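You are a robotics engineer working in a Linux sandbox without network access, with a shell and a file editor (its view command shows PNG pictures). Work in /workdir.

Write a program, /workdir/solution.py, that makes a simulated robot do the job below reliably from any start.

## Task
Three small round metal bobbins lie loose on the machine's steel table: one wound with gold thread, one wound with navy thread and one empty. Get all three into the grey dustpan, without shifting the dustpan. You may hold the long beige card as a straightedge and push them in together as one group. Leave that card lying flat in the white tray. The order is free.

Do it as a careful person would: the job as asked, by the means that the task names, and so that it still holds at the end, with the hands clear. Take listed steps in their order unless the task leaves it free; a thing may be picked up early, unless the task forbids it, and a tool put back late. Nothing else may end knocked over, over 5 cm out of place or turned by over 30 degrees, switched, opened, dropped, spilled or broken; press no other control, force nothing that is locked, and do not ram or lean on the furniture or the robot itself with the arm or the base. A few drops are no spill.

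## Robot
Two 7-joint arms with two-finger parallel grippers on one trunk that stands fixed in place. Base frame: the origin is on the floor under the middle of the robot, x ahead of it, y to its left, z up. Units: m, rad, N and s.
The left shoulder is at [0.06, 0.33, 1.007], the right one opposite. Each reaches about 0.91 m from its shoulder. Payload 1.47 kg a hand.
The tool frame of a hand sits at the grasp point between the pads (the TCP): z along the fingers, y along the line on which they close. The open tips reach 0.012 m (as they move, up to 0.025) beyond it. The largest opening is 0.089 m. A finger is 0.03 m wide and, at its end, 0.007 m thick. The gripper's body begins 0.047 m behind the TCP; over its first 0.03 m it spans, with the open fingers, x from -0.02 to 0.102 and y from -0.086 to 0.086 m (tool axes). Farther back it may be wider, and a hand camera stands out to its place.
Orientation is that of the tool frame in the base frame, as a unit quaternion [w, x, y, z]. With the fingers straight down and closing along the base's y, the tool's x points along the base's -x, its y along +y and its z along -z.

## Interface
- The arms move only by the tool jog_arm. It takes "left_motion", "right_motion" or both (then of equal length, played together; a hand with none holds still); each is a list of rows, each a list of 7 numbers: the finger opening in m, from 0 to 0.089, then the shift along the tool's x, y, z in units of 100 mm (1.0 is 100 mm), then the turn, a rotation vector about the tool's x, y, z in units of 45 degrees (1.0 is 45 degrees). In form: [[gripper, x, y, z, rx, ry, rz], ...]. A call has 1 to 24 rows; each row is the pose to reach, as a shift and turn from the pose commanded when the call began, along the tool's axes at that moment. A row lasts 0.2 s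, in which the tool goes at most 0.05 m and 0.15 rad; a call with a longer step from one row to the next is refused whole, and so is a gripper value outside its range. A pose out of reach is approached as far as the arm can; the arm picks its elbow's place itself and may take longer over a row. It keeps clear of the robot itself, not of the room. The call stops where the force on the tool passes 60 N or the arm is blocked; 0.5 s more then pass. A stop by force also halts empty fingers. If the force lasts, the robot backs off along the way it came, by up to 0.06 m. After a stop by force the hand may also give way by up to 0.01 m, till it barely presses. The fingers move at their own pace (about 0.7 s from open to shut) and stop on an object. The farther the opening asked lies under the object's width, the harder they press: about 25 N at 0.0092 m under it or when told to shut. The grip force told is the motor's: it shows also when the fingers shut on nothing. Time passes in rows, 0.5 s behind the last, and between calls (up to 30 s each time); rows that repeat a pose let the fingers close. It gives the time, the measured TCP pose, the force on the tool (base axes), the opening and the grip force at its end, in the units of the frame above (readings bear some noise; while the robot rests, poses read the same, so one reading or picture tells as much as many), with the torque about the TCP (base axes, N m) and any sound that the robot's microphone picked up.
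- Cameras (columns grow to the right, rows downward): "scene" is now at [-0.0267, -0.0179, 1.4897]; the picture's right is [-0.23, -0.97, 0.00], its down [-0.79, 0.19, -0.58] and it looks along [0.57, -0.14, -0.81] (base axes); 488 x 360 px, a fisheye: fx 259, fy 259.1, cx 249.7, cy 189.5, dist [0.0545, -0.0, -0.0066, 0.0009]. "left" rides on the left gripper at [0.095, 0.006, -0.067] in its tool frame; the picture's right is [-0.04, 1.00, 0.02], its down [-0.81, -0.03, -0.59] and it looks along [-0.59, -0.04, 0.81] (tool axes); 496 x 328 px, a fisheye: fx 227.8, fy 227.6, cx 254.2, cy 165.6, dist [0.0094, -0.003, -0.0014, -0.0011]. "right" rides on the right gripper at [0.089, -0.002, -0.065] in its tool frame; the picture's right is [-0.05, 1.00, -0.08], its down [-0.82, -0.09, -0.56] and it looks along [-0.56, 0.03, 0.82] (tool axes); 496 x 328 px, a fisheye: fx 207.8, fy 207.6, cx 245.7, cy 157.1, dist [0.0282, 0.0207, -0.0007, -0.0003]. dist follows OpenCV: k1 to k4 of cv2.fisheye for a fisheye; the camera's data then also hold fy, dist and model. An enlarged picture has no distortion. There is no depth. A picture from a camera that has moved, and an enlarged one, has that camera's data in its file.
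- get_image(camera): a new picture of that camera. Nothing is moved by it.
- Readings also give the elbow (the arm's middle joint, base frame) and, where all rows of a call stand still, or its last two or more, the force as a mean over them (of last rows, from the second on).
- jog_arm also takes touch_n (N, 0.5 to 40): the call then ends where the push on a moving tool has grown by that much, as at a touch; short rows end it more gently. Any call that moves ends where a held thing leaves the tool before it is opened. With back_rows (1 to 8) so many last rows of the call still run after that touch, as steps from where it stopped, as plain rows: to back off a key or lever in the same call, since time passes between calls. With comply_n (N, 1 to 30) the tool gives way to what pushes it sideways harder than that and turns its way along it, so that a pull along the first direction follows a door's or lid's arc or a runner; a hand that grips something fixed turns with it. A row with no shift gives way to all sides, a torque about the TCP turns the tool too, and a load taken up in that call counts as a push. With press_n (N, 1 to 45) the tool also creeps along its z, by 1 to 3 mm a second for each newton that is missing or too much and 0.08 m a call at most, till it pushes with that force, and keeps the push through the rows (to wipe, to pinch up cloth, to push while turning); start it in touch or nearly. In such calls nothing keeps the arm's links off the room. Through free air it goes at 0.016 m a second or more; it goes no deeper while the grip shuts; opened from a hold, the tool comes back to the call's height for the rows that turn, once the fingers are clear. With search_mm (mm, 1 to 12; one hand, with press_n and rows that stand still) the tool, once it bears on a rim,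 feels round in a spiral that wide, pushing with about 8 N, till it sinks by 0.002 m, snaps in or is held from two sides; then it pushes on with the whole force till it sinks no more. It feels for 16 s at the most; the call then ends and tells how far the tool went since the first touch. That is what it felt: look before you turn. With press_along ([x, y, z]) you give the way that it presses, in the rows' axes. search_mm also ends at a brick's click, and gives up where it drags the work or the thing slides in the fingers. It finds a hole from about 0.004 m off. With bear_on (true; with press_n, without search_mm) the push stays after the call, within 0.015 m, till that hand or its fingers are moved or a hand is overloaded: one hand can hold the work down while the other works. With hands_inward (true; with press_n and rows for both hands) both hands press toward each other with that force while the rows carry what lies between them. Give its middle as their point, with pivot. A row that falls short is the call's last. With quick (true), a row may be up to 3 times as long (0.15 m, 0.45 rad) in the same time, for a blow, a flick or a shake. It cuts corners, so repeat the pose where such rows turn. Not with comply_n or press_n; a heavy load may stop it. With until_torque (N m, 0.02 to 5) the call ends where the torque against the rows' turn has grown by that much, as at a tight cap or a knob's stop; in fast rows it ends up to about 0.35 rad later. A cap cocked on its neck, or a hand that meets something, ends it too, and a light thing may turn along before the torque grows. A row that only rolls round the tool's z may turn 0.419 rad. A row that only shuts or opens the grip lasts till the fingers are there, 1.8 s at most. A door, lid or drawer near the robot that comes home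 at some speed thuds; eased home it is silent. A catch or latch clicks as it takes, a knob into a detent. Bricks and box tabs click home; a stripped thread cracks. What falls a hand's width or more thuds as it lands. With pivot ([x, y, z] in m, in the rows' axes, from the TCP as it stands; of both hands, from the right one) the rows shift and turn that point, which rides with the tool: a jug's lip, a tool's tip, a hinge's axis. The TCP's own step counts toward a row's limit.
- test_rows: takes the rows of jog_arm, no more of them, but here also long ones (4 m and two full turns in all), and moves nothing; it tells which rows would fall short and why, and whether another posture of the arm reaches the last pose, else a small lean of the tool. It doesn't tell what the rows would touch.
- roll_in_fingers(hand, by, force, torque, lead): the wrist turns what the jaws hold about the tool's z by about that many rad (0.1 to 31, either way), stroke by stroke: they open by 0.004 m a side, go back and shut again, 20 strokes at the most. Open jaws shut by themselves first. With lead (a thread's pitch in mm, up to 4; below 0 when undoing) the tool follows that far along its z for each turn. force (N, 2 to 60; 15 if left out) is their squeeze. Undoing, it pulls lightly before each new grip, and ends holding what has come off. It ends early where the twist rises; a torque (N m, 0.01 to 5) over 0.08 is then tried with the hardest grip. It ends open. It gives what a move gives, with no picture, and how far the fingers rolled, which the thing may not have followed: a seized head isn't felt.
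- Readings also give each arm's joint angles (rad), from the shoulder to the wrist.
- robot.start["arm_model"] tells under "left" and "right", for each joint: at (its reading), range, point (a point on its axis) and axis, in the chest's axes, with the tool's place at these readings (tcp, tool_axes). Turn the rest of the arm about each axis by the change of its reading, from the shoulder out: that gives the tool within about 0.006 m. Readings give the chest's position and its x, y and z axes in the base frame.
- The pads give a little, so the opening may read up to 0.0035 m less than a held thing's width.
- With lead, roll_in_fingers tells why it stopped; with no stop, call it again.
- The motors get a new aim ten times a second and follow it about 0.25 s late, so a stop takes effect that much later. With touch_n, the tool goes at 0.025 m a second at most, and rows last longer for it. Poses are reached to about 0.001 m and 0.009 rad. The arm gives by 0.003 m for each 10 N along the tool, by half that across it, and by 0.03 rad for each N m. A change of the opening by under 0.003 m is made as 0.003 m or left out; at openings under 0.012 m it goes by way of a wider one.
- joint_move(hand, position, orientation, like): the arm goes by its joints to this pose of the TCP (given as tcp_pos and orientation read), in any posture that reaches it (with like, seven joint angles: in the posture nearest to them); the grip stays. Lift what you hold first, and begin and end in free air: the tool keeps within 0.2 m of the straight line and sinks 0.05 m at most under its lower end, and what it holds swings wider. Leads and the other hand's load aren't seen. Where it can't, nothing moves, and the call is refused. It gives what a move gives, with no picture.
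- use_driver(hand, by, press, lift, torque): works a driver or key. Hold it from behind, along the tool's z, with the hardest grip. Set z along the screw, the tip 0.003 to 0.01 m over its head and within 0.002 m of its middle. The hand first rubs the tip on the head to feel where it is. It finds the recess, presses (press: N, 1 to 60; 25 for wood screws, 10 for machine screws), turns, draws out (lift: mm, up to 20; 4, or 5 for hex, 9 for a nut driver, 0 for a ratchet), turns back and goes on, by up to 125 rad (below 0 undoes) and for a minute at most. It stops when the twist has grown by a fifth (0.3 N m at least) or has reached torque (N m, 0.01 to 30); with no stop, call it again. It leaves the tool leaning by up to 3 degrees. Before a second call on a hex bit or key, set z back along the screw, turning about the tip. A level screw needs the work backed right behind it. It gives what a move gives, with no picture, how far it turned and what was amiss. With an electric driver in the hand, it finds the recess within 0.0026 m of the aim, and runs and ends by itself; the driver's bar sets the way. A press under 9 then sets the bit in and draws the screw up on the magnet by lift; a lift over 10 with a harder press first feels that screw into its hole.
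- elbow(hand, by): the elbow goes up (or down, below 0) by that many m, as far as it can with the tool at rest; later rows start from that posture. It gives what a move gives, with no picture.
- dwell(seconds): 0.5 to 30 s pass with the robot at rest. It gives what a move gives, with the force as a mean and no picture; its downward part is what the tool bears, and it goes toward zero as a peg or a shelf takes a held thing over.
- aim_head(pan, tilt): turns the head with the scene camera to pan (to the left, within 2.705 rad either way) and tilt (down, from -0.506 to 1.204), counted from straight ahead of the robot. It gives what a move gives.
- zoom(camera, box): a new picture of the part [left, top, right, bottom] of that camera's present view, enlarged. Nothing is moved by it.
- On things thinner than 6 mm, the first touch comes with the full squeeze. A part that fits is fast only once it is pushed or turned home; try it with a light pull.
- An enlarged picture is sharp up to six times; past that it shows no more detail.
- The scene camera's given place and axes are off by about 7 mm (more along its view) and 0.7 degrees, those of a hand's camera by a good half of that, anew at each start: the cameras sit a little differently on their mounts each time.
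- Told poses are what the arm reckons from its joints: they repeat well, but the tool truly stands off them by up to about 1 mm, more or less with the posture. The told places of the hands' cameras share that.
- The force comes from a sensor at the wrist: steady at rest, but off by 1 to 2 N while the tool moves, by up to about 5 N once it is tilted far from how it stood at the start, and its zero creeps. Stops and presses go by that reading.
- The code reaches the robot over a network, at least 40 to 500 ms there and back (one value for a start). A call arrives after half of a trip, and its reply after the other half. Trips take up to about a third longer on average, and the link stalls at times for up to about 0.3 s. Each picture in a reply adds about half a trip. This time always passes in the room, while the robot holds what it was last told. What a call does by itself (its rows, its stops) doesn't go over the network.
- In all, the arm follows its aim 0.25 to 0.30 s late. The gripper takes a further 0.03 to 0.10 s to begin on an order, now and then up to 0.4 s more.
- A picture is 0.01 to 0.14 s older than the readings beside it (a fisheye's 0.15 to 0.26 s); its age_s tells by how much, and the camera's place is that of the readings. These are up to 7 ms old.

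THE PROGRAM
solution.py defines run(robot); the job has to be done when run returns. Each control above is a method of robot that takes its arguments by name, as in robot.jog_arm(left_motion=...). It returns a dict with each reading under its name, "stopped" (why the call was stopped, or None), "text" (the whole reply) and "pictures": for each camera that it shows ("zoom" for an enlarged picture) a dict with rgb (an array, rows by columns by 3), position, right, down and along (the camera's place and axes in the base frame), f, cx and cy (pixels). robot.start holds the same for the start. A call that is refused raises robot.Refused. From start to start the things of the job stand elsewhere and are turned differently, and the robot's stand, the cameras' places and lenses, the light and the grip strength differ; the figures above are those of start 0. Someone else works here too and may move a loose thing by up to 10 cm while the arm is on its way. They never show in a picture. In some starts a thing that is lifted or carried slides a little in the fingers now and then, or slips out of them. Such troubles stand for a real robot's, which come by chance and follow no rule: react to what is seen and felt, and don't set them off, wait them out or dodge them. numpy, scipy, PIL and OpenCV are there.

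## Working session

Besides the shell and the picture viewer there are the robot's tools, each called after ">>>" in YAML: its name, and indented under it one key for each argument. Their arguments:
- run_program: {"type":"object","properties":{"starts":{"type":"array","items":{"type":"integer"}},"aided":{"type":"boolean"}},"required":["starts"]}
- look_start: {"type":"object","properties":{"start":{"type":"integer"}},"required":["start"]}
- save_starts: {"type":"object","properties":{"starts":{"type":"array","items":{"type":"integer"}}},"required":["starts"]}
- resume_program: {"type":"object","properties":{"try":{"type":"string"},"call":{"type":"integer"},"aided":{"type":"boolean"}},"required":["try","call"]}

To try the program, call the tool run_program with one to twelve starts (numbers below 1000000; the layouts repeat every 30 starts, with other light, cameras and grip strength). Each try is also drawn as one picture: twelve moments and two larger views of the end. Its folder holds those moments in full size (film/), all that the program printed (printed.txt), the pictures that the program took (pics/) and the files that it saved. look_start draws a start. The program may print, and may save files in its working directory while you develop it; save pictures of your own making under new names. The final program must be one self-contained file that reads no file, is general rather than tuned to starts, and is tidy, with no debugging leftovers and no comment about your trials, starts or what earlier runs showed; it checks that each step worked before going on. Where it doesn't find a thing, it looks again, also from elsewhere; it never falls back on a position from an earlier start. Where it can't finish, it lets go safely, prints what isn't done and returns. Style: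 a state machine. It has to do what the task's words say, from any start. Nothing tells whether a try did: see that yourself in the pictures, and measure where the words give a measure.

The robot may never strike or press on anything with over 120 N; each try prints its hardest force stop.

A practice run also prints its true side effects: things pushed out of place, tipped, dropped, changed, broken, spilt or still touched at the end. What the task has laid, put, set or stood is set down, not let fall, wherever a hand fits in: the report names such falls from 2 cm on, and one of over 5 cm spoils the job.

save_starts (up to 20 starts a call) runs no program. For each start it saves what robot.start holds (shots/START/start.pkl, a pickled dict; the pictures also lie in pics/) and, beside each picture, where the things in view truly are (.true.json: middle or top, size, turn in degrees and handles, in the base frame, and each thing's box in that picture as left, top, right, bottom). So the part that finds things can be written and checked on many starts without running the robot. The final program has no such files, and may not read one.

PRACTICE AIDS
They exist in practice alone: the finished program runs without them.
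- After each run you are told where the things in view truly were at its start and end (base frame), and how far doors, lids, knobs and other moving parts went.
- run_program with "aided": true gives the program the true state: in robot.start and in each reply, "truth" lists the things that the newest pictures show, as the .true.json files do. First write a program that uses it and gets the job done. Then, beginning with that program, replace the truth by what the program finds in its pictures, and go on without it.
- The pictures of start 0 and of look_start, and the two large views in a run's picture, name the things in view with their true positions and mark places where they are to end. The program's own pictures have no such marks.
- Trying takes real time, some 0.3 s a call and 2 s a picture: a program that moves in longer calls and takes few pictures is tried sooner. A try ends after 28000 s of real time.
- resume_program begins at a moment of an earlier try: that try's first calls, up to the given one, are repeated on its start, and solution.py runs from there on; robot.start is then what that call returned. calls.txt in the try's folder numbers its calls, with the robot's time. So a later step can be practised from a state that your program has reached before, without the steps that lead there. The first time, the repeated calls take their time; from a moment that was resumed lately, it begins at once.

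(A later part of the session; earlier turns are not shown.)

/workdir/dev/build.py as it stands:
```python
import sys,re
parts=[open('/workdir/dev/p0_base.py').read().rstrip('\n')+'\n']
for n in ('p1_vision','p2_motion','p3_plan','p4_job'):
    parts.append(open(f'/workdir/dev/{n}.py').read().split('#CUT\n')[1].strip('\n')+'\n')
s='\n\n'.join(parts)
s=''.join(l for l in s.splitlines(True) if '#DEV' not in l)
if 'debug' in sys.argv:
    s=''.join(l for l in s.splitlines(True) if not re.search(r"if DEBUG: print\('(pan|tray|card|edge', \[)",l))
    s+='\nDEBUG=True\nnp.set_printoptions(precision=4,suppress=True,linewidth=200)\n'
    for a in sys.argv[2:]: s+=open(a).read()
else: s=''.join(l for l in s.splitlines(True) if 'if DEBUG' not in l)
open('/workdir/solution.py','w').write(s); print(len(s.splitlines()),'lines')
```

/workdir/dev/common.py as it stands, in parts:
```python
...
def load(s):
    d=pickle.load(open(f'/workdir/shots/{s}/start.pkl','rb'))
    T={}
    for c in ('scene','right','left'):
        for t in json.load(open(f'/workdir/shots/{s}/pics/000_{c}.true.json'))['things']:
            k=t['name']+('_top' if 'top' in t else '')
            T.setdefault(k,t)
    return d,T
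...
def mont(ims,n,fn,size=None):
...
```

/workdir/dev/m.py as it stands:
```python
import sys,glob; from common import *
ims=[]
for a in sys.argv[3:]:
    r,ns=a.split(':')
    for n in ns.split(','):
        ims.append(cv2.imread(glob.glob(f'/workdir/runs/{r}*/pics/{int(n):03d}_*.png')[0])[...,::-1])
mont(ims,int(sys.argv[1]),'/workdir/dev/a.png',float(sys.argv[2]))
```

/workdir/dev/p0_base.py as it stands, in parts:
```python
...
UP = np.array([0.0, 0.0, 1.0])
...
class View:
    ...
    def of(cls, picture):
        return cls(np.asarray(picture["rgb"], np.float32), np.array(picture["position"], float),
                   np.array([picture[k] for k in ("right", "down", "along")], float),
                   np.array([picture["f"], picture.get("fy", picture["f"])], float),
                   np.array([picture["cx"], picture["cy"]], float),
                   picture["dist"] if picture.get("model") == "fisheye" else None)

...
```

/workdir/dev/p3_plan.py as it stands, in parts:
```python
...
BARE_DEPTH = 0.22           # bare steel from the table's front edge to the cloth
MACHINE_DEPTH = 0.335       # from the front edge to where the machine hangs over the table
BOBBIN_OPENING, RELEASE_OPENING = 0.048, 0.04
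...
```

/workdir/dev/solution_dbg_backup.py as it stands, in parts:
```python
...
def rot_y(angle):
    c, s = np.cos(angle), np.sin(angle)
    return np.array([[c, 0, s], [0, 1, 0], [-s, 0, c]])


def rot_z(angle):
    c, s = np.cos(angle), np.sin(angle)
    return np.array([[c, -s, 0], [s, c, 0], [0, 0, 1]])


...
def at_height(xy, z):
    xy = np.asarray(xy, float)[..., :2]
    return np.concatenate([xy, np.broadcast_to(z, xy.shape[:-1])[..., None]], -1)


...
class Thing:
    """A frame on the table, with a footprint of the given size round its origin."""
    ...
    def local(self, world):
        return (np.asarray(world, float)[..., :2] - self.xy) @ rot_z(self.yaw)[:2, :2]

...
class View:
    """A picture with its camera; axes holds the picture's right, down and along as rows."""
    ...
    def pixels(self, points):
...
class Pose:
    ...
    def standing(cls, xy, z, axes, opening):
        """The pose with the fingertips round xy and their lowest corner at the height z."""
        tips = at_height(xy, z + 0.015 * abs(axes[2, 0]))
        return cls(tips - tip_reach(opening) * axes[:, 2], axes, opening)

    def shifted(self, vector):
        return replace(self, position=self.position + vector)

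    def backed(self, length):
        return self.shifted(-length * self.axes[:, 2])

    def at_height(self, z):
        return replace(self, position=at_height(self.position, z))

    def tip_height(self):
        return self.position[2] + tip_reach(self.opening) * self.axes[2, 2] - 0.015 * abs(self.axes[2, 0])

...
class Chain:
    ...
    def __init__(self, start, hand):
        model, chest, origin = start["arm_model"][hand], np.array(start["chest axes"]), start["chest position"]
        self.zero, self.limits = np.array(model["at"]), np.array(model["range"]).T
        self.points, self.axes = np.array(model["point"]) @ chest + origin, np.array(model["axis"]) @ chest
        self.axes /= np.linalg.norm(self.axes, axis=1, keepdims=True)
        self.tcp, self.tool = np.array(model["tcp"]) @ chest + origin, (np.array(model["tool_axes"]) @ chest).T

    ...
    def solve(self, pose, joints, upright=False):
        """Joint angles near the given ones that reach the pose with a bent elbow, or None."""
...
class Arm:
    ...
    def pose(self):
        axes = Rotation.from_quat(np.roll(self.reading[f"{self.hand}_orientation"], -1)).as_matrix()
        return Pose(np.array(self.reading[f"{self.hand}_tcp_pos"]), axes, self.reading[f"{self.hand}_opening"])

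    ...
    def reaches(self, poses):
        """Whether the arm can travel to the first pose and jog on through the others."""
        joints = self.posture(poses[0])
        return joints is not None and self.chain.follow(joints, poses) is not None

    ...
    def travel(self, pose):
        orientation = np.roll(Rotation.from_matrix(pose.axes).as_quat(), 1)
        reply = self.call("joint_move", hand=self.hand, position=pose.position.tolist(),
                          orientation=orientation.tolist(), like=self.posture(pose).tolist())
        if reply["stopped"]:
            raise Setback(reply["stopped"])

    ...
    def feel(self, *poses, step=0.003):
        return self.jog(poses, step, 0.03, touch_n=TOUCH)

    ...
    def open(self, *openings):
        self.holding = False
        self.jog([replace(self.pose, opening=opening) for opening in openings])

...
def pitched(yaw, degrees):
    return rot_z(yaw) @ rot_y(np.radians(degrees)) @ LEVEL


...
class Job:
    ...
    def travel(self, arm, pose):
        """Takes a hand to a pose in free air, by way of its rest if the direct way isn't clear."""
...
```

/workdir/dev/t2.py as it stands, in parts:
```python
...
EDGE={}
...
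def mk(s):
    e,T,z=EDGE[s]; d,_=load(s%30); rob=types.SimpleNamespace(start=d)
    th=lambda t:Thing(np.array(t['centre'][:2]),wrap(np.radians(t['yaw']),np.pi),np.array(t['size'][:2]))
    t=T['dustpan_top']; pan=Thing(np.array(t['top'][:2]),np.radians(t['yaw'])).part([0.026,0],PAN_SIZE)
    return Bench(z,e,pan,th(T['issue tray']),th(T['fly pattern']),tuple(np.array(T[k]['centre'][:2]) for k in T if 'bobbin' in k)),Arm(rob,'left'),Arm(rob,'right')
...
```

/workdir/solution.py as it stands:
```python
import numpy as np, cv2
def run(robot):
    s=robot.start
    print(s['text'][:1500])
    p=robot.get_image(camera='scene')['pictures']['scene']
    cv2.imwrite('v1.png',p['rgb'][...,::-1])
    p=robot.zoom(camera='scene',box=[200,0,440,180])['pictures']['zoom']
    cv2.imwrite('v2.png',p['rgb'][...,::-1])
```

>>> resume_program:
  try: "009_start88"
  call: 29

```text
start 88: the program ran to its end; ended at 51 s after 2 calls; force stops 0; side effects: setter folder is still touched; picture: runs/010_start88/film.png
truly, at the start (base frame, m): full gold bobbin middle [0.561, -0.061, 0.921], turned 122.0 degrees; dustpan top [0.535, -0.427, 0.92], turned 91.0 degrees; empty bobbin middle [0.655, -0.24, 0.921], turned -31.0 degrees; full navy bobbin middle [0.522, -0.199, 0.921], turned 74.0 degrees; fly pattern middle [0.566, -0.152, 0.917], turned -92.0 degrees; issue tray top [0.527, 0.217, 0.919], turned -8.0 degrees; dustpan middle [0.536, -0.465, 0.947], turned 91.0 degrees; issue tray middle [0.527, 0.217, 0.935], turned -8.0 degrees
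truly, at the end (base frame, m): full gold bobbin middle [0.561, -0.061, 0.921], turned 122.0 degrees; dustpan top [0.535, -0.427, 0.92], turned 91.0 degrees; empty bobbin middle [0.655, -0.24, 0.921], turned -31.0 degrees; full navy bobbin middle [0.522, -0.199, 0.921], turned 74.0 degrees; fly pattern middle [0.566, -0.152, 0.917], turned -92.0 degrees; issue tray top [0.527, 0.217, 0.919], turned -8.0 degrees; second pocket setter folder middle [0.82, -0.377, 1.072], slid to 0.0147 (shut 0.0, open 0.1); dustpan middle [0.536, -0.465, 0.947], turned 91.0 degrees; lint brush middle [0.882, -0.161, 0.923], turned 1.0 degrees; back panel middle [0.811, -0.436, 0.917], turned -92.0 degrees; back panel middle [0.81, 0.115, 0.92], turned 89.0 degrees; back panel middle [0.811, 0.114, 0.917], turned 88.0 degrees; oil bottle middle [1.086, -0.179, 0.987], turned -108.0 degrees
truly, parts that move: second pocket setter folder slides from 0 (shut) to 100 (open) mm: -0 at the start, -0 to 14.7 on the way, 14.7 at the end
time_s: 50.6
left_tcp_pos: [0.2692, 0.59, 1.2005]
left_orientation: [-0.001, 0.855, -0.518, 0.0]
left_ft_force: [0.2, -0.1, -0.2]
left_torque: [0.01, 0.03, 0.0]
left_opening: 0.0888
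left_grasp_force: 0.1
left_joint angles: [-0.834, -0.382, -0.038, 1.738, -0.017, 1.784, -1.963]
left_elbow: [0.0179, 0.286, 1.2979]
right_tcp_pos: [0.6528, -0.2374, 0.9928]
right_orientation: [0.024, -0.704, 0.709, -0.02]
right_ft_force: [-19.9, 0.2, 10.9]
right_torque: [-0.06, -1.83, -0.13]
right_opening: 0.0465
right_grasp_force: 0.1
right_joint angles: [0.168, 0.387, -0.014, 1.475, 0.002, 1.216, 1.733]
right_elbow: [0.2172, -0.3039, 1.2581]
right joints allow a turn about the tool's z of: [1.396, -5.061]
chest position: [-0.0008, 0.0, 1.0069]
chest axes: [[1.0, 0.0, 0.0009], [0.0, 1.0, -0.0001], [-0.0009, 0.0001, 1.0]]
head pan, tilt: [-0.051, 0.808]
```

View /workdir/runs/010_start88/film.png

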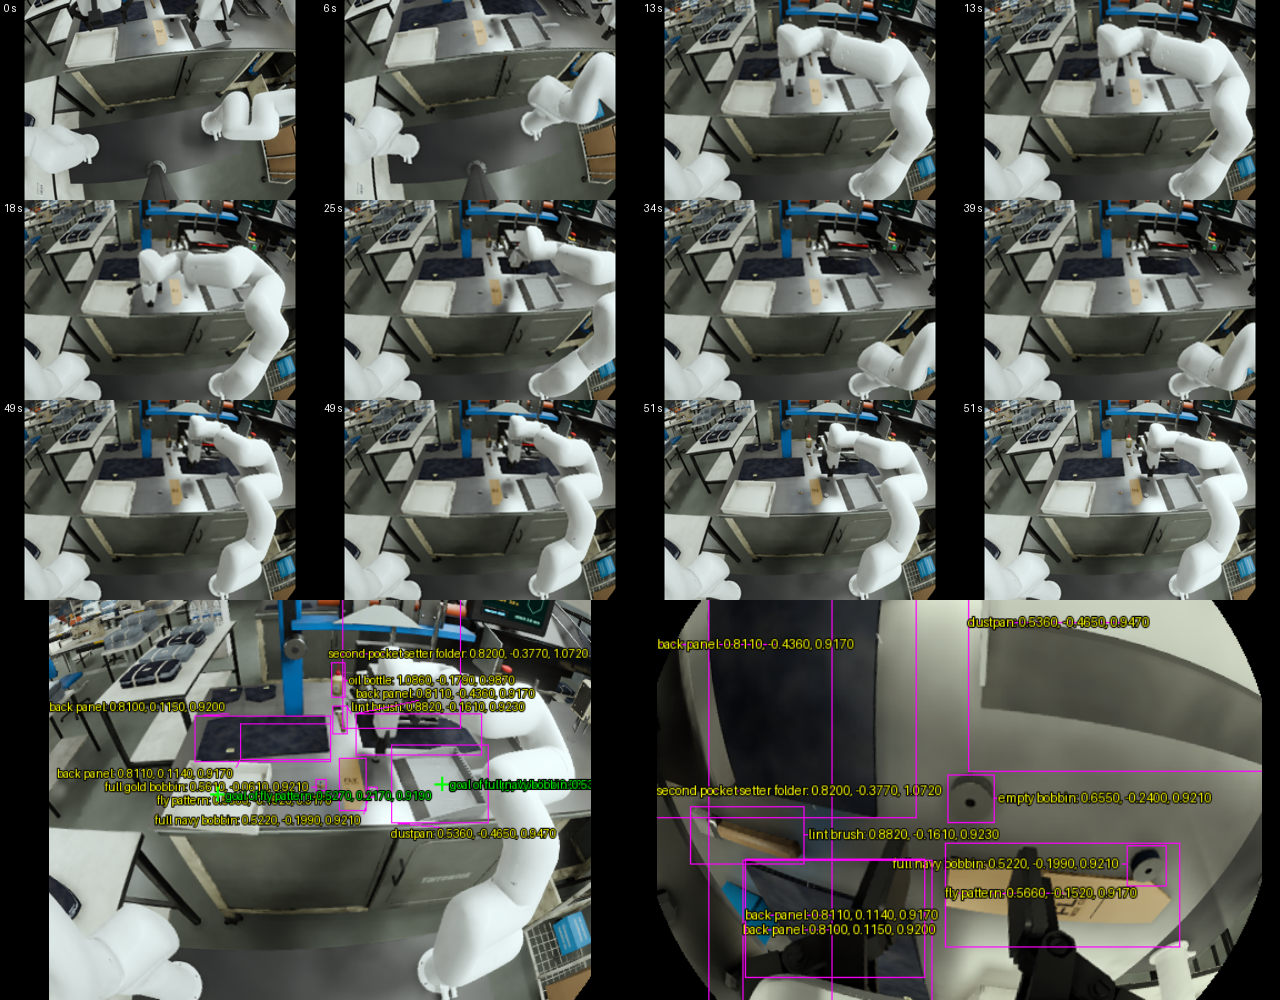

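View /workdir/runs/010_start88/v2.png

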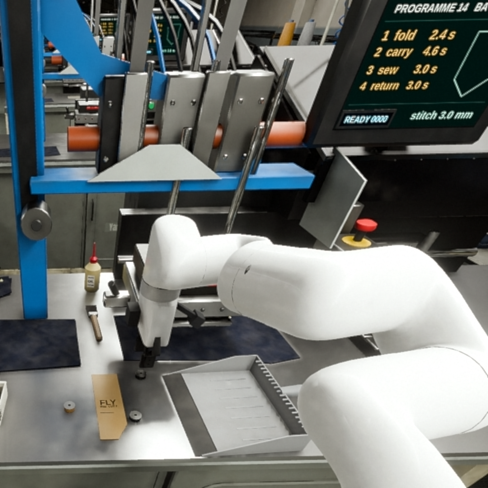

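```bash
cd /workdir/dev && cat data.py && python3 -c "
from t2 import *
for s,(e,T,z) in EDGE.items():
    ks=[k for k in T if 'folder' in k]
    if s==30: print(list(T))
    for k in ks:
        t=T[k]; print(s,k,t.get('size'),t.get('yaw'),'local',e.local(np.array(t['centre'])).round(3),'z',round(t['centre'][2]-z,3),'edge yaw',np.degrees(e.yaw).round(1), {a:b for a,b in t.items() if a not in ('size','yaw','centre','box','name')} if s==30 else '')
"
```

```text
from common import *
from p0_base import *
import glob
def sets():
    for f in sorted(glob.glob('/workdir/runs/00[67]_start*/pics.pkl')):
        s=int(f.split('start')[1].split('/')[0]); P=pickle.load(open(f,'rb')); T={}
        for p in P.values():
            for t in p['truth']: T[t['name']+('_top' if 'top' in t else '')]=t
        yield s,P,T,T['fly pattern']['foot_top_z'][0]
def pano(P): return stitch([View.of(P[k]) for k in P if k[0]=='z'])
def u8(a): return np.ascontiguousarray(np.clip(a,0,255).astype(np.uint8))
import os
def pic(f):
    p=json.load(open(f[:-4]+'.json')); p['rgb']=cv2.imread(f)[...,::-1]; return p
def runpanos(pat,which=None):
    for d in sorted(glob.glob(f'/workdir/runs/{pat}')):
        s=int(d.split('start')[1].split('_')[0]); ns=[int(os.path.basename(f)[:3]) for f in sorted(glob.glob(d+'/pics/*_scene.png'))]
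        ns=[n for n in ns if n and all(os.path.exists(f'{d}/pics/{n+k:03d}_zoom.png') for k in (1,2,3,4))]
        for n in (ns if which is None else [ns[k] for k in which if -len(ns)<=k<len(ns)]):
            yield s,n,stitch([View.of(pic(f'{d}/pics/{n+k:03d}_zoom.png')) for k in (1,2,3,4)])
['full gold bobbin', 'dustpan_top', 'empty bobbin', 'full navy bobbin', 'fly pattern', 'issue tray_top', 'dustpan', 'lint brush', 'second pocket setter folder', 'issue tray', 'back panel', 'oil bottle']
30 second pocket setter folder None None local [ 0.414 -0.31 ] z 0.171 edge yaw 2.0 {'moves': 'slides', 'axis': [0.0, 0.0, -1.0], 'now': -0.0, 'shut_open': [0.0, 0.1]}
31 second pocket setter folder None None local [ 0.411 -0.291] z 0.171 edge yaw 2.0 
32 second pocket setter folder None None local [ 0.415 -0.323] z 0.171 edge yaw 1.4 
33 second pocket setter folder None None local [ 0.414 -0.396] z 0.172 edge yaw -7.3 
35 second pocket setter folder None None local [ 0.407 -0.289] z 0.171 edge yaw 7.4 
36 second pocket setter folder None None local [ 0.409 -0.339] z 0.171 edge yaw -4.9 
37 second pocket setter folder None None local [ 0.409 -0.329] z 0.171 edge yaw 0.4 
38 second pocket setter folder None None local [ 0.413 -0.333] z 0.171 edge yaw -4.3 
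39 second pocket setter folder None None local [ 0.417 -0.318] z 0.172 edge yaw 0.9 
40 second pocket setter folder None None local [ 0.409 -0.323] z 0.172 edge yaw -4.9 
41 second pocket setter folder None None local [ 0.418 -0.294] z 0.171 edge yaw 5.1 
42 second pocket setter folder None None local [ 0.409 -0.3  ] z 0.171 edge yaw 1.4 
43 second pocket setter folder None None local [ 0.416 -0.289] z 0.172 edge yaw 3.1 
44 second pocket setter folder None None local [ 0.414 -0.296] z 0.171 edge yaw 4.1 
46 second pocket setter folder None None local [ 0.418 -0.324] z 0.172 edge yaw 2.9 
47 second pocket setter folder None None local [ 0.416 -0.29 ] z 0.172 edge yaw 4.7 
48 second pocket setter folder None None local [ 0.415 -0.416] z 0.171 edge yaw -5.7 
50 second pocket setter folder None None local [ 0.417 -0.339] z 0.171 edge yaw -4.6 
51 second pocket setter folder None None local [ 0.402 -0.301] z 0.172 edge yaw 0.9 
53 second pocket setter folder None None local [ 0.414 -0.283] z 0.172 edge yaw 2.0 
54 second pocket setter folder None None local [ 0.414 -0.4  ] z 0.172 edge yaw -2.6 
57 second pocket setter folder None None local [ 0.415 -0.353] z 0.171 edge yaw -4.9 
```

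```bash
cd /workdir/dev && cat > x1.py <<'E'

def run(robot):
    import pickle
    out=[]
    p=robot.zoom(camera='scene',box=[260,30,420,150])['pictures']['zoom']; out.append(p)
    def go(hand,pos,axes,like):
        q=np.roll(Rotation.from_matrix(axes).as_quat(),1)
        r=robot.joint_move(hand=hand,position=list(pos),orientation=q.tolist(),like=like); print(r['stopped'],r[hand+'_tcp_pos'])
        out.append(robot.zoom(camera=hand,box=[100,0,400,300])['pictures']['zoom'])
        out.append(robot.zoom(camera='scene',box=[220,0,380,140])['pictures']['zoom'])
    go('right',[0.63,-0.30,1.20],rot_y(-0.2)@DOWN,[0,0.2,0,1.2,0,1.5,-3.1])
    go('right',[0.62,-0.42,1.10],rot_y(-0.4)@DOWN,[0,0.2,0,1.2,0,1.5,-3.1])
    go('right',[0.62,-0.18,1.08],rot_z(-0.9)@rot_y(-0.6)@DOWN,[0,0.2,0,1.2,0,1.5,-2.5])
    pickle.dump(out,open('o.pkl','wb'))
E
python3 build.py debug x1.py
```

```text
1337 lines
```

>>> resume_program:
  try: "009_start88"
  call: 26

```text
start 88: the program ran to its end; ended at 49 s after 10 calls; force stops 0; side effects: none; picture: runs/011_start88/film.png
truly, at the start (base frame, m): full gold bobbin middle [0.561, -0.061, 0.921], turned 122.0 degrees; dustpan top [0.535, -0.427, 0.92], turned 91.0 degrees; empty bobbin middle [0.655, -0.24, 0.921], turned -31.0 degrees; full navy bobbin middle [0.522, -0.199, 0.921], turned 74.0 degrees; fly pattern middle [0.566, -0.152, 0.917], turned -92.0 degrees; issue tray top [0.527, 0.217, 0.919], turned -8.0 degrees; dustpan middle [0.536, -0.465, 0.947], turned 91.0 degrees; issue tray middle [0.527, 0.217, 0.935], turned -8.0 degrees
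truly, at the end (base frame, m): full gold bobbin middle [0.561, -0.061, 0.921], turned 122.0 degrees; dustpan top [0.535, -0.427, 0.92], turned 91.0 degrees; empty bobbin middle [0.655, -0.24, 0.921], turned -31.0 degrees; full navy bobbin middle [0.522, -0.199, 0.921], turned 74.0 degrees; fly pattern middle [0.566, -0.152, 0.917], turned -92.0 degrees; issue tray top [0.527, 0.217, 0.919], turned -8.0 degrees; second pocket setter folder middle [0.82, -0.377, 1.086], slid to -0.0 (shut 0.0, open 0.1); dustpan middle [0.536, -0.465, 0.947], turned 91.0 degrees; lint brush middle [0.882, -0.161, 0.923], turned 1.0 degrees; back panel middle [0.811, -0.436, 0.917], turned -92.0 degrees; back panel middle [0.81, 0.115, 0.92], turned 89.0 degrees; back panel middle [0.811, 0.114, 0.917], turned 88.0 degrees; issue tray middle [0.527, 0.217, 0.935], turned -8.0 degrees
truly, parts that move: second pocket setter folder slides from 0 (shut) to 100 (open) mm: -0 at the start, -0 to -0 on the way, -0 at the end; second pocket setter start button slides from 0 (shut) to 5 (open) mm: -0 at the start, -0 to -0 on the way, -0 at the end; second pocket setter emergency stop slides from 0 (shut) to 13 (open) mm: 0 at the start, 0 to 0 on the way, 0 at the end
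None [0.631, -0.298, 1.1998]
None [0.6198, -0.4209, 1.1008]
None [0.6201, -0.1805, 1.0804]
```

```bash
cd /workdir/dev && cat common.py | head -30; python3 -c "
from data import *
o=pickle.load(open('../runs/011_start88/o.pkl','rb'))
print([p['rgb'].shape for p in o])
mont([o[k]['rgb'] for k in (0,1,3,5)],2,'a.png',1.4)"
```

```text
import pickle, json, numpy as np
def load(s):
    d=pickle.load(open(f'/workdir/shots/{s}/start.pkl','rb'))
    T={}
    for c in ('scene','right','left'):
        for t in json.load(open(f'/workdir/shots/{s}/pics/000_{c}.true.json'))['things']:
            k=t['name']+('_top' if 'top' in t else '')
            T.setdefault(k,t)
    return d,T
import cv2
def project(p, P):
    P=np.asarray(P,float)
    R=np.array([p['right'],p['down'],p['along']],float)
    c=(P-np.asarray(p['position']))@R.T
    fy=p.get('fy',p['f'])
    if p.get('model')=='fisheye':
        r=np.hypot(c[...,0],c[...,1]); th=np.arctan2(r,c[...,2]); k=p['dist']
        td=th*(1+k[0]*th**2+k[1]*th**4+k[2]*th**6+k[3]*th**8)
        s=td/np.maximum(r,1e-9)
        s=np.where(th<1.5,s,1e6)
    else:
        s=np.where(c[...,2]>1e-6,1/np.maximum(c[...,2],1e-6),1e6)
    return np.stack([p['cx']+p['f']*c[...,0]*s,p['cy']+fy*c[...,1]*s],-1)
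def ortho(p,z,x0=0.3,x1=0.95,y0=-0.75,y1=0.65,res=0.002):
    xs=np.arange(x1,x0,-res); ys=np.arange(y1,y0,-res)
    X,Y=np.meshgrid(xs,ys,indexing='ij')
    uv=project(p,np.stack([X,Y,np.full_like(X,z)],-1)).astype(np.float32)
    return cv2.remap(np.ascontiguousarray(p['rgb']),uv[...,0],uv[...,1],cv2.INTER_CUBIC)
def save(n,im): cv2.imwrite(n,im[...,::-1] if im.ndim==3 else im)
def mont(ims,n,fn,size=None):
[(488, 488, 3), (496, 496, 3), (488, 488, 3), (496, 496, 3), (488, 488, 3), (496, 496, 3), (488, 488, 3)]
```

View /workdir/dev/a.png

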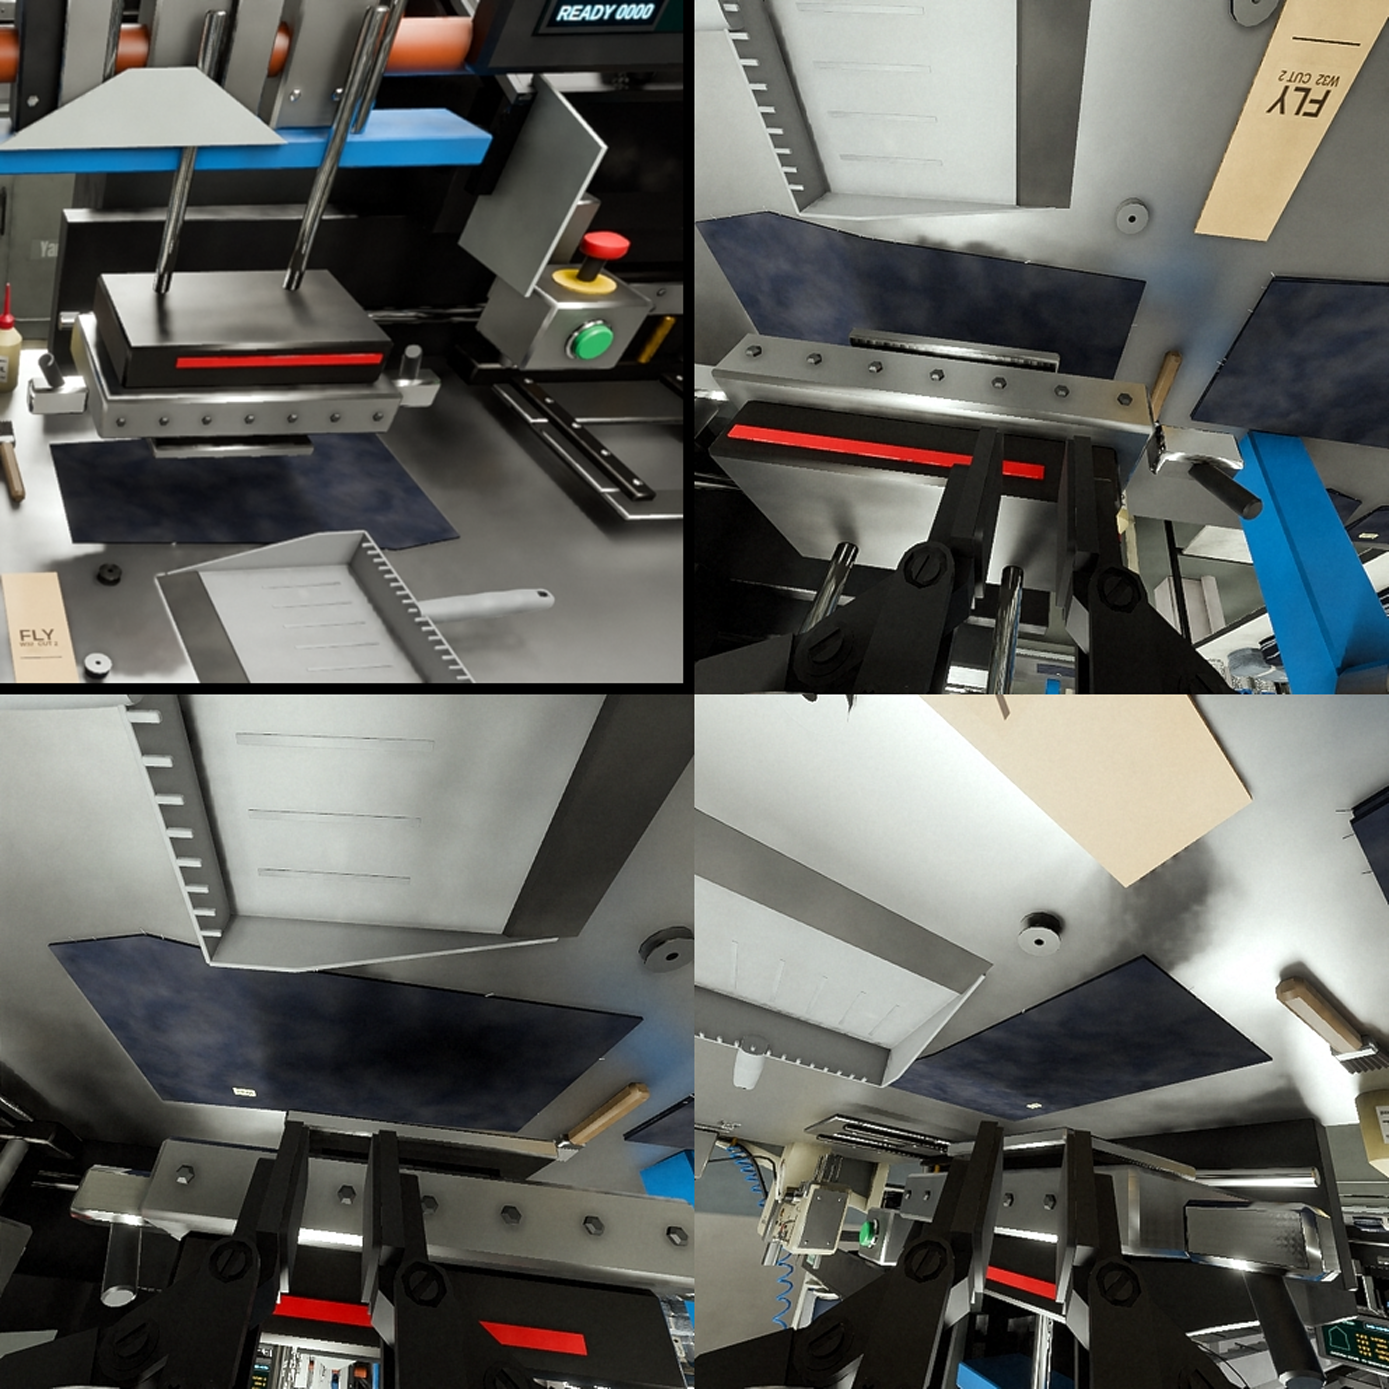

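```bash
cd /workdir/dev && python3 -c "
from data import *
o=[View.of(p) for p in pickle.load(open('../runs/011_start88/o.pkl','rb'))]
o[0].position+=[0.0075,0.0085,0]
def tri(*obs):
    A=np.zeros((3,3));b=np.zeros(3)
    for k,u,v in obs:
        V=o[k]; d=at_height((np.array([u,v])/1.4-V.centre)/V.focal,1.0)@V.axes; d/=np.linalg.norm(d)
        M=np.eye(3)-np.outer(d,d); A+=M; b+=M@V.position
    p=np.linalg.solve(A,b); print(p.round(3), e.local(p).round(3), round(p[2]-0.916,3),[ (o[k].pixels(p)*1.4-[u,v]).round() for k,u,v in obs])
e=Thing(np.array([0.419,0]),np.radians(-1.5))
tri((0,121,421),(1,431,399))
tri((0,379,416),(1,59,351),(3,186,481))
tri((1,59,351),(3,186,481))
tri((0,110,402),(1,453,428))
tri((0,398,393),(1,17,372))
tri((0,130,345),(1,420,490))
tri((0,390,338),(1,14,455))
tri((0,157,455),(1,365,355))
tri((0,47,358),(1,558,508))
"

```

```text
[ 0.721 -0.241  1.069] [ 0.308 -0.233] 0.153 [array([-0., -1.]), array([-0., -1.])]
[ 0.713 -0.5    1.069] [ 0.307 -0.493] 0.153 [array([-2.,  1.]), array([-4.,  1.]), array([ 1., -1.])]
[ 0.713 -0.5    1.069] [ 0.307 -0.492] 0.153 [array([-3.,  1.]), array([ 3., -2.])]
[ 0.725 -0.227  1.088] [ 0.312 -0.219] 0.172 [array([-0., -1.]), array([-0., -2.])]
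[ 0.706 -0.505  1.098] [ 0.3   -0.497] 0.182 [array([-1.,  1.]), array([-3.,  1.])]
[ 0.749 -0.245  1.128] [ 0.336 -0.237] 0.212 [array([0., 5.]), array([1., 9.])]
[ 0.735 -0.494  1.139] [ 0.329 -0.485] 0.223 [array([-1.,  2.]), array([-2.,  3.])]
[ 0.725 -0.287  1.026] [ 0.313 -0.279] 0.11 [array([-1., -1.]), array([-1., -2.])]
[ 0.745 -0.163  1.125] [ 0.33  -0.155] 0.209 [array([-0., -1.]), array([-0., -1.])]
```

```bash
cd /workdir/dev && sed -i 's/^MACHINE_DEPTH = 0.335 /MACHINE_DEPTH = 0.305 /' p3_plan.py && cat > x1.py <<'E'

def run(robot):
    s=robot.start
    print({k:v for k,v in s.items() if k.startswith('left')})
    r=robot.test_rows(left_motion=[[0.03,0,0,-0.4,0,0,0]]); print(r['text'][:900])
    r=robot.test_rows(left_motion=[[0.03,0,-1,0,0,0,0]]); print(r['text'][:900])
    robot.aim_head(pan=0,tilt=1.2)
    cv2.imwrite('v1.png',cv2.resize(robot.get_image(camera='scene')['pictures']['scene']['rgb'][...,::-1],None,fx=2,fy=2))
E
python3 build.py debug x1.py; python3 -c "
from t2 import *
b,L,R=mk(30); c=L.chain
print(c.limits); 
def pts(c,j):
    turn, shift, points, axes = np.eye(3), np.zeros(3), [], []
    turns = Rotation.from_rotvec(c.axes * (j - c.zero)[:, None]).as_matrix()
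    for point, axis, own in zip(c.points, c.axes, turns):
        points.append(turn @ point + shift); axes.append(turn @ axis)
        turn, shift = turn @ own, shift + turn @ (point - own @ point)
    return np.c_[np.array(points),np.array(axes)],turn@c.tcp+shift
print(*pts(c,np.zeros(7)),sep='\n')
print(*pts(R.chain,np.zeros(7)),sep='\n')
"
```

```text
1331 lines
[[-3.054 -2.025 -3.054 -0.052 -3.054 -1.658 -3.054]
 [ 3.054  2.059  3.054  3.159  3.054  3.107  3.054]]
[[ 0.06   0.33   1.007  0.     0.    -1.   ]
 [ 0.06   0.33   1.007  0.     1.     0.   ]
 [ 0.06   0.33   1.3   -0.     0.    -1.   ]
 [ 0.113  0.33   1.3    0.001  1.     0.   ]
 [ 0.035  0.33   1.643 -0.     0.    -1.   ]
 [ 0.035  0.33   1.643  0.001  1.     0.   ]
 [-0.041  0.33   1.74  -0.     0.    -1.   ]]
[-0.041  0.33   1.889]
[[ 0.06  -0.33   1.007  0.     0.     1.   ]
 [ 0.06  -0.33   1.007  0.     1.     0.   ]
 [ 0.06  -0.33   1.3    0.    -0.     1.   ]
 [ 0.112 -0.33   1.3    0.     1.     0.   ]
 [ 0.035 -0.33   1.642 -0.     0.     1.   ]
 [ 0.035 -0.33   1.642  0.     1.    -0.   ]
 [-0.041 -0.33   1.74   0.     0.     1.   ]]
[-0.041 -0.33   1.889]
```

>>> resume_program:
  try: "009_start63"
  call: 103

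```text
start 63: the program ran to its end; ended at 209 s after 4 calls; force stops 0; side effects: none; picture: runs/012_start63/film.png
truly, at the start (base frame, m): full gold bobbin middle [0.618, 0.006, 0.935], turned 165.0 degrees; dustpan top [0.544, -0.338, 0.934], turned 81.0 degrees; empty bobbin middle [0.641, -0.097, 0.935], turned -90.0 degrees; full navy bobbin middle [0.536, -0.161, 0.935], turned 105.0 degrees; fly pattern middle [0.469, -0.066, 0.931], turned -1.0 degrees; issue tray top [0.587, 0.176, 0.933], turned 5.0 degrees; dustpan middle [0.538, -0.375, 0.961], turned 81.0 degrees; issue tray middle [0.587, 0.176, 0.949], turned 5.0 degrees
truly, at the end (base frame, m): full gold bobbin middle [0.585, -0.327, 0.939], turned 166.0 degrees; dustpan top [0.546, -0.339, 0.934], turned 81.0 degrees; empty bobbin middle [0.634, -0.332, 0.939], turned -90.0 degrees; full navy bobbin middle [0.527, -0.314, 0.939], turned 65.0 degrees; fly pattern middle [0.443, -0.081, 0.931], turned 24.0 degrees; issue tray top [0.587, 0.176, 0.933], turned 5.0 degrees; dustpan middle [0.54, -0.376, 0.961], turned 81.0 degrees; issue tray middle [0.587, 0.176, 0.949], turned 5.0 degrees
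truly, parts that move: second pocket setter folder slides from 0 (shut) to 100 (open) mm: -0 at the start, -0 to -0 on the way, -0 at the end
{'left_tcp_pos': [0.3613, -0.0752, 1.0043], 'left_orientation': [-0.497, 0.668, -0.444, 0.33], 'left_ft_force': [0.1, -0.2, -0.2], 'left_torque': [0.01, -0.01, 0.02], 'left_opening': 0.0296, 'left_grasp_force': 0.1, 'left_joint angles': [1.372, 0.269, 0.035, 1.976, -1.208, 1.569, 0.709], 'left_elbow': [0.0841, 0.2039, 1.2759], 'left hand out of reach, approached as far as the arm can': 'row 5 (row 5: the arm would meet the other arm; short by 0.024 m and 0.105 rad)', "left joints allow a turn about the tool's z of": [3.665, -2.269]}
left hand would fall short: row 1 (row 1: the arm would meet the other arm; short by 0.039 m and 0.0 rad; no clear posture reaches the last pose from here; it does with the tool turned by [0.017, -0.192, -0.175] rad about the base axes)
every row is in reach
```

```bash
cd /workdir/dev && cat > x1.py <<'E'

def run(robot):
    robot.start['pictures']['left']=robot.get_image(camera='left')['pictures']['left']
    import pickle
    robot.start.setdefault('arm_model',ARM)
    arm=Arm(robot,'left')
    arm.travel(Pose(np.array([0.38,0.0,1.08]),pitched(0,28),0.03))
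    base=arm.pose; print(arm.joints)
    for deg in (-45,-30,-15,0,15,30):
        for x in (0.30,0.34,0.40):
            o=''
            for y in np.arange(-0.28,0.21,0.04):
                before=Pose(np.array([x,y,0.92]),pitched(np.radians(deg),0),0.03)
                above=replace(before.shifted(0.12*UP),axes=pitched(np.radians(deg),28))
                rows = [np.r_[0.03,(pose.position - base.position) @ base.axes / 0.1,
                          Rotation.from_matrix(base.axes.T @ pose.axes).as_rotvec() / (np.pi / 4)].tolist() for pose in (above,before,before.backed(-0.04))]
                t=robot.test_rows(left_motion=rows)['text']
                c='.' if 'every row' in t else 'O' if 'other arm' in t else 'S' if 'itself' in t else '?'
                if c=='?': seen.add(t[:110])
                o+=c+(' ' if arm.reaches([above,before]) else 'k')
            print(deg,x,o)
    print(*list(seen)[:8],sep='\n')
seen=set()
E
python3 - <<'E' >> x1.py
import pickle
print('ARM=',pickle.load(open('/workdir/shots/3/start.pkl','rb'))['arm_model'])
E
python3 build.py debug x1.py
```

```text
1347 lines
```

>>> resume_program:
  try: "009_start63"
  call: 102

```text
start 63: the program ran to its end; ended at 259 s after 236 calls; force stops 0; side effects: none; picture: runs/013_start63/film.png
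truly, at the start (base frame, m): full gold bobbin middle [0.618, 0.006, 0.935], turned 165.0 degrees; dustpan top [0.544, -0.338, 0.934], turned 81.0 degrees; empty bobbin middle [0.641, -0.097, 0.935], turned -90.0 degrees; full navy bobbin middle [0.536, -0.161, 0.935], turned 105.0 degrees; fly pattern middle [0.469, -0.066, 0.931], turned -1.0 degrees; issue tray top [0.587, 0.176, 0.933], turned 5.0 degrees; dustpan middle [0.538, -0.375, 0.961], turned 81.0 degrees; issue tray middle [0.587, 0.176, 0.949], turned 5.0 degrees
truly, at the end (base frame, m): full gold bobbin middle [0.585, -0.327, 0.939], turned 166.0 degrees; dustpan top [0.546, -0.339, 0.934], turned 81.0 degrees; empty bobbin middle [0.634, -0.332, 0.939], turned -90.0 degrees; full navy bobbin middle [0.527, -0.314, 0.939], turned 65.0 degrees; fly pattern middle [0.443, -0.081, 0.931], turned 24.0 degrees; issue tray top [0.587, 0.176, 0.933], turned 5.0 degrees; issue tray middle [0.587, 0.176, 0.949], turned 5.0 degrees; dustpan middle [0.54, -0.376, 0.961], turned 81.0 degrees
truly, parts that move: second pocket setter folder slides from 0 (shut) to 100 (open) mm: -0 at the start, -0 to -0 on the way, -0 at the end
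[ 1.157 -0.38   0.003  2.414 -1.253  1.019  0.267]
-45 0.3 O O . . . . . .k.k?k?k?k?k
-45 0.34 . . . . . . . .k?k?k?k?k?k
-45 0.4 . . . . . .k.k.k.k.k.k.k. 
-30 0.3 O O O . . . . . .k?k?k?k?k
-30 0.34 . . . . . . . . . .k?k?k?k
-30 0.4 . . . . . . . . . .k?k?k?k
-15 0.3 O O . . . . . . . .k?k?k?k
-15 0.34 O O . . . . . . . . .k?k?k
-15 0.4 O . . . . . . . . . . .k?k
0 0.3 O O O O . . . . . . . ?k?k
0 0.34 O O O O . . . . . . . .k?k
0 0.4 O O O . . . . . . . . . .k
15 0.3 O O O O O . . . . . . . .k
15 0.34 O O O O O . . . . . . . .k
15 0.4 O O O O O . . . . . . . . 
30 0.3 OkO O O O O O . . . . . . 
30 0.34 OkO O O O O . . . . . . . 
30 0.4 OkOkO O O . . . . . . . . 
left hand would fall short: row 2, 3 (row 2: the arm would meet the robot's body; short by 0.06 m and 0.244 ra
left hand would fall short: row 2, 3 (row 2: joint 5 at its end (1 is at the shoulder); short by 0.038 m and 0
left hand would fall short: row 1, 2, 3 (row 1: joint 2, 4 at its end (1 is at the shoulder); short by 0.006 m
left hand would fall short: row 2 (row 2: joint 4 at its end (1 is at the shoulder); short by 0.06 m and 0.244
left hand would fall short: row 2 (row 2: the arm would meet the robot's body; short by 0.034 m and 0.14 rad; 
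left hand would fall short: row 2, 3 (row 2: joint 4 at its end (1 is at the shoulder); short by 0.114 m and 0
left hand would fall short: row 2, 3 (row 2: the arm would meet the robot's body; short by 0.1 m and 0.436 rad
left hand would fall short: row 2, 3 (row 2: the arm would meet the robot's body; short by 0.069 m and 0.279 r
```

```bash
cd /workdir/runs && grep -n -A3 "SLIDE_CARD" 009_start65/printed.txt | cut -c1-330 | head -14; sed -n 70,105p 009_start65/calls.txt | tr '\n' ';'; ls 009_start65/pics/*zoom.png | sed -n 25,50p | xargs -n1 basename | tr '\n' ' '
```

```text
16:SLIDE_CARD @160.2 above 0.67 edge [ -1.3 109.9] calib left [522.3 195.    3.6   0.4   1.2] [ 0.3  0.3 -0.4  0.2  0.1 -0.5]
17-agree [-1.2 -0.1] tip 2.9 
18-TAKE_CARD @222.1 above 0.66 at [ 85.8 188.6] -89.3 Thing(xy=array([0.5194, 0.1968]), yaw=np.float64(-1.4497749802419575), size=array([0.0634, 0.2038])) Thing(xy=array([0.5382, 0.4146]), yaw=np.float64(0.12173829230667477), size=array([0.2126, 0.246 ])) TAKE_CARD: the card doesn't overhang the edge as it should
19-
--
22:SLIDE_CARD @236.0 above 0.67 agree [-0.3 -0.4] tip 2.8 
23-TAKE_CARD @269.9 above 0.67 at [ 84.4 188.1] -92.5 Thing(xy=array([0.5181, 0.1958]), yaw=np.float64(-1.5040197663857668), size=array([0.0633, 0.2042])) Thing(xy=array([0.5386, 0.4149]), yaw=np.float64(0.12103872098698365), size=array([0.2125, 0.2462])) TAKE_CARD: the card doesn't overhang the edge as it should
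24-
25-LET_GO @278.2 
--
27:SLIDE_CARD @282.3 above 0.67 agree [-0.1 -0.2] tip 2.6 
28-TAKE_CARD @315.1 above 0.67 at [ 83.  184.7] -96.0 Thing(xy=array([0.5171, 0.1925]), yaw=np.float64(-1.5664375923962965), size=array([0.0631, 0.2038])) Thing(xy=array([0.5385, 0.4145]), yaw=np.float64(0.12369337207859554), size=array([0.2127, 0.2473])) TAKE_CARD: the card doesn't overhang the edge as it should
29-
30-LET_GO @323.6 
70 160.2 s joint_move;71 161.7 s aim_head;72 162.2 s get_image;73 162.9 s zoom;74 163.6 s zoom;75 164.3 s zoom;76 165.1 s zoom;77 170.7 s joint_move;78 171.1 s zoom;79 175.7 s joint_move;80 177.9 s jog_arm;81 180.1 s jog_arm;82 183.3 s jog_arm;83 184.7 s jog_arm;84 188.0 s jog_arm;85 191.9 s joint_move;86 192.3 s zoom;87 196.2 s joint_move;88 196.6 s zoom;89 202.7 s joint_move;90 203.2 s zoom;91 209.3 s joint_move;92 211.6 s jog_arm;93 213.8 s jog_arm;94 214.2 s zoom;95 220.3 s jog_arm;96 222.1 s jog_arm;97 223.9 s jog_arm;98 227.3 s joint_move;99 227.8 s zoom;100 231.1 s joint_move;101 231.6 s zoom;102 236.0 s joint_move;103 237.4 s aim_head;104 237.9 s get_image;105 238.5 s zoom;094_zoom.png 095_zoom.png 097_zoom.png 107_zoom.png 110_zoom.png 112_zoom.png 117_zoom.png 123_zoom.png 125_zoom.png 130_zoom.png 131_zoom.png 132_zoom.png 133_zoom.png 135_zoom.png 138_zoom.png 142_zoom.png 148_zoom.png 150_zoom.png 155_zoom.png 156_zoom.png 157_zoom.png 158_zoom.png 160_zoom.png 162_zoom.png 167_zoom.png 173_zoom.png 
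```

```bash
cd /workdir/dev && python3 m.py 3 0.9 009_start65:112,117,125
```

```text
(no output)
```

View /workdir/dev/a.png

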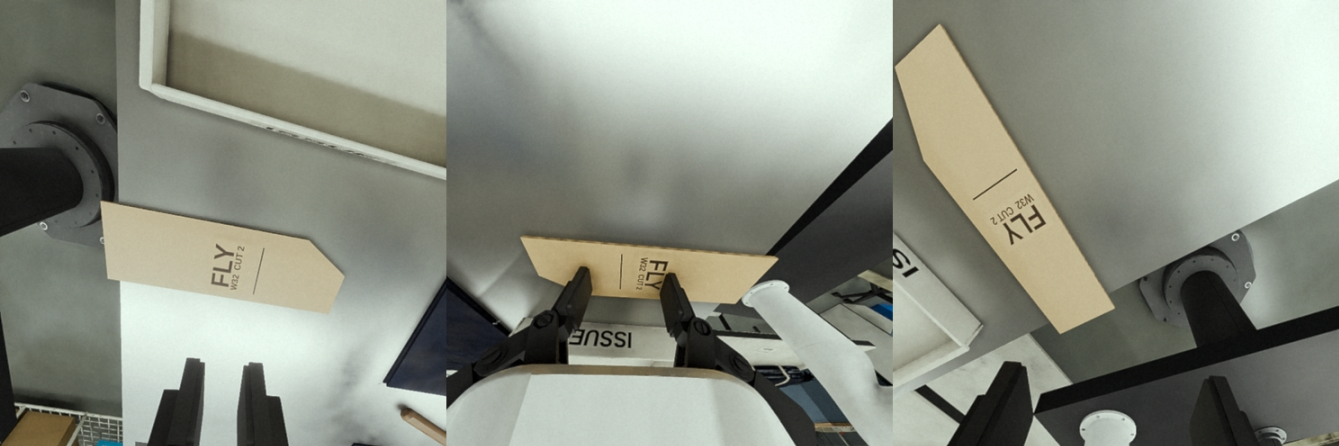

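```bash
cd /workdir/dev && cat > xs.py <<'E'

def prep(robot,n):
    import pickle
    for h in ('left','right'):
        robot.start['pictures'][h]=robot.get_image(camera=h)['pictures'][h]
    robot.start.setdefault('arm_model',ARM)
def truth(robot,hand='left',name='fly pattern'):
    r=robot.get_image(camera=hand)
    t=[t for t in r['truth'] if t['name']==name]
    return (np.array(t[0]['centre']).round(4),t[0]['yaw']) if t else None
E
python3 - <<'E' >> xs.py
import pickle
print('ARM=',pickle.load(open('/workdir/shots/3/start.pkl','rb'))['arm_model'])
E
cat > x1.py <<'E'

def run(robot):
    print('arm_model' in robot.start)
    prep(robot,5)
    arm=Arm(robot,'left'); p0=arm.pose; z=p0.tip_height()
    print(truth(robot),p0.position)
    for force,tilt,opening in ((1.5,0,.066),(3,0,.066),(7,0,.066),(20,0,.066),(3,0,.089),(7,0,.089),(3,0.4,.066),(7,0.4,.066),(3,0,0.015),(7,0,0.015)):
        c,yaw=truth(robot)
        arm.jog([arm.pose.shifted(0.015*UP)])
        p=Pose.standing(c[:2],z,p0.axes@rot_y(tilt),opening)
        arm.jog([p.shifted(0.012*UP)]*3)
        arm.feel(p.shifted(-0.004*UP)); p=replace(p,position=arm.pose.position)
        arm.jog([p]*5+[p.shifted([0,-0.02,0])],step=0.004,press_n=force,press_along=(-UP@p.axes).tolist())
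        c2,yaw2=truth(robot)
        print(force,tilt,opening,'moved',((c2-c)*1000).round(1),round(yaw2-yaw,1),arm.reading['left_ft_force'],arm.reading['left_torque'],round((arm.pose.tip_height()-z)*1000,1))
E
python3 build.py debug xs.py x1.py
```

```text
1349 lines
```

>>> resume_program:
  try: "009_start65"
  call: 94
  aided: true

```text
start 65: the program crashed; ended at 257 s after 29 calls; force stops 0; side effects: pattern is still touched; picture: runs/014_start65/film.png
truly, at the start (base frame, m): full gold bobbin middle [0.57, -0.008, 0.924], turned -35.0 degrees; dustpan top [0.62, -0.195, 0.923], turned 98.0 degrees; empty bobbin middle [0.665, 0.047, 0.924], turned -95.0 degrees; full navy bobbin middle [0.674, 0.126, 0.924], turned -2.0 degrees; fly pattern middle [0.522, 0.195, 0.92], turned 99.0 degrees; issue tray top [0.538, 0.414, 0.921], turned 7.0 degrees; issue tray middle [0.538, 0.414, 0.937], turned 7.0 degrees
truly, at the end (base frame, m): dustpan top [0.62, -0.195, 0.923], turned 98.0 degrees; empty bobbin middle [0.564, -0.207, 0.927], turned -94.0 degrees; full navy bobbin middle [0.618, -0.2, 0.927], turned 39.0 degrees; fly pattern middle [0.522, 0.193, 0.92], turned 99.0 degrees; issue tray top [0.538, 0.414, 0.921], turned 7.0 degrees; issue tray middle [0.538, 0.414, 0.937], turned 7.0 degrees; back panel middle [0.802, 0.354, 0.923], turned 98.0 degrees; back panel middle [0.802, 0.354, 0.92], turned 97.0 degrees; lint brush middle [0.85, 0.074, 0.926], turned -17.0 degrees; dustpan middle [0.625, -0.232, 0.95], turned 98.0 degrees
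truly, parts that move: second pocket setter folder slides from 0 (shut) to 100 (open) mm: -0 at the start, -0 to -0 on the way, -0 at the end; second pocket setter start button slides from 0 (shut) to 5 (open) mm: -0 at the start, -0 to -0 on the way, -0 at the end
True
(array([0.522, 0.195, 0.92 ]), 99.0) [0.5411 0.2043 0.9409]
1.5 0 0.066 moved [0. 0. 0.] 0.0 [0.0, 0.2, -0.3] [-0.01, 0.01, -0.01] 0.0
3 0 0.066 moved [ 0. -1.  0.] 0.0 [0.2, 2.2, 3.6] [0.03, 0.04, -0.04] -0.2
7 0 0.066 moved [0. 0. 0.] 0.0 [-0.7, 3.9, 6.6] [0.1, 0.0, -0.01] -0.2
20 0 0.066 moved [ 0. -1.  0.] 0.0 [1.1, 3.0, 15.0] [0.18, -0.07, -0.04] -4.5
Traceback (most recent call last):
  File "solution.py", line 1343, in run
    arm.jog([arm.pose.shifted(0.015*UP)])
    ~~~~~~~^^^^^^^^^^^^^^^^^^^^^^^^^^^^^^
  File "solution.py", line 573, in jog
    raise Setback(f"the {self.hand} hand fell short of its aim")
<run_path>.Setback: the left hand fell short of its aim
```

```bash
cd /workdir/dev && sed -i 's/((1.5,0,.066),(3,0,.066),(7,0,.066),(20,0,.066),(3,0,.089)/((3,0,.089)/' x1.py && python3 build.py debug xs.py x1.py
```

```text
1349 lines
```

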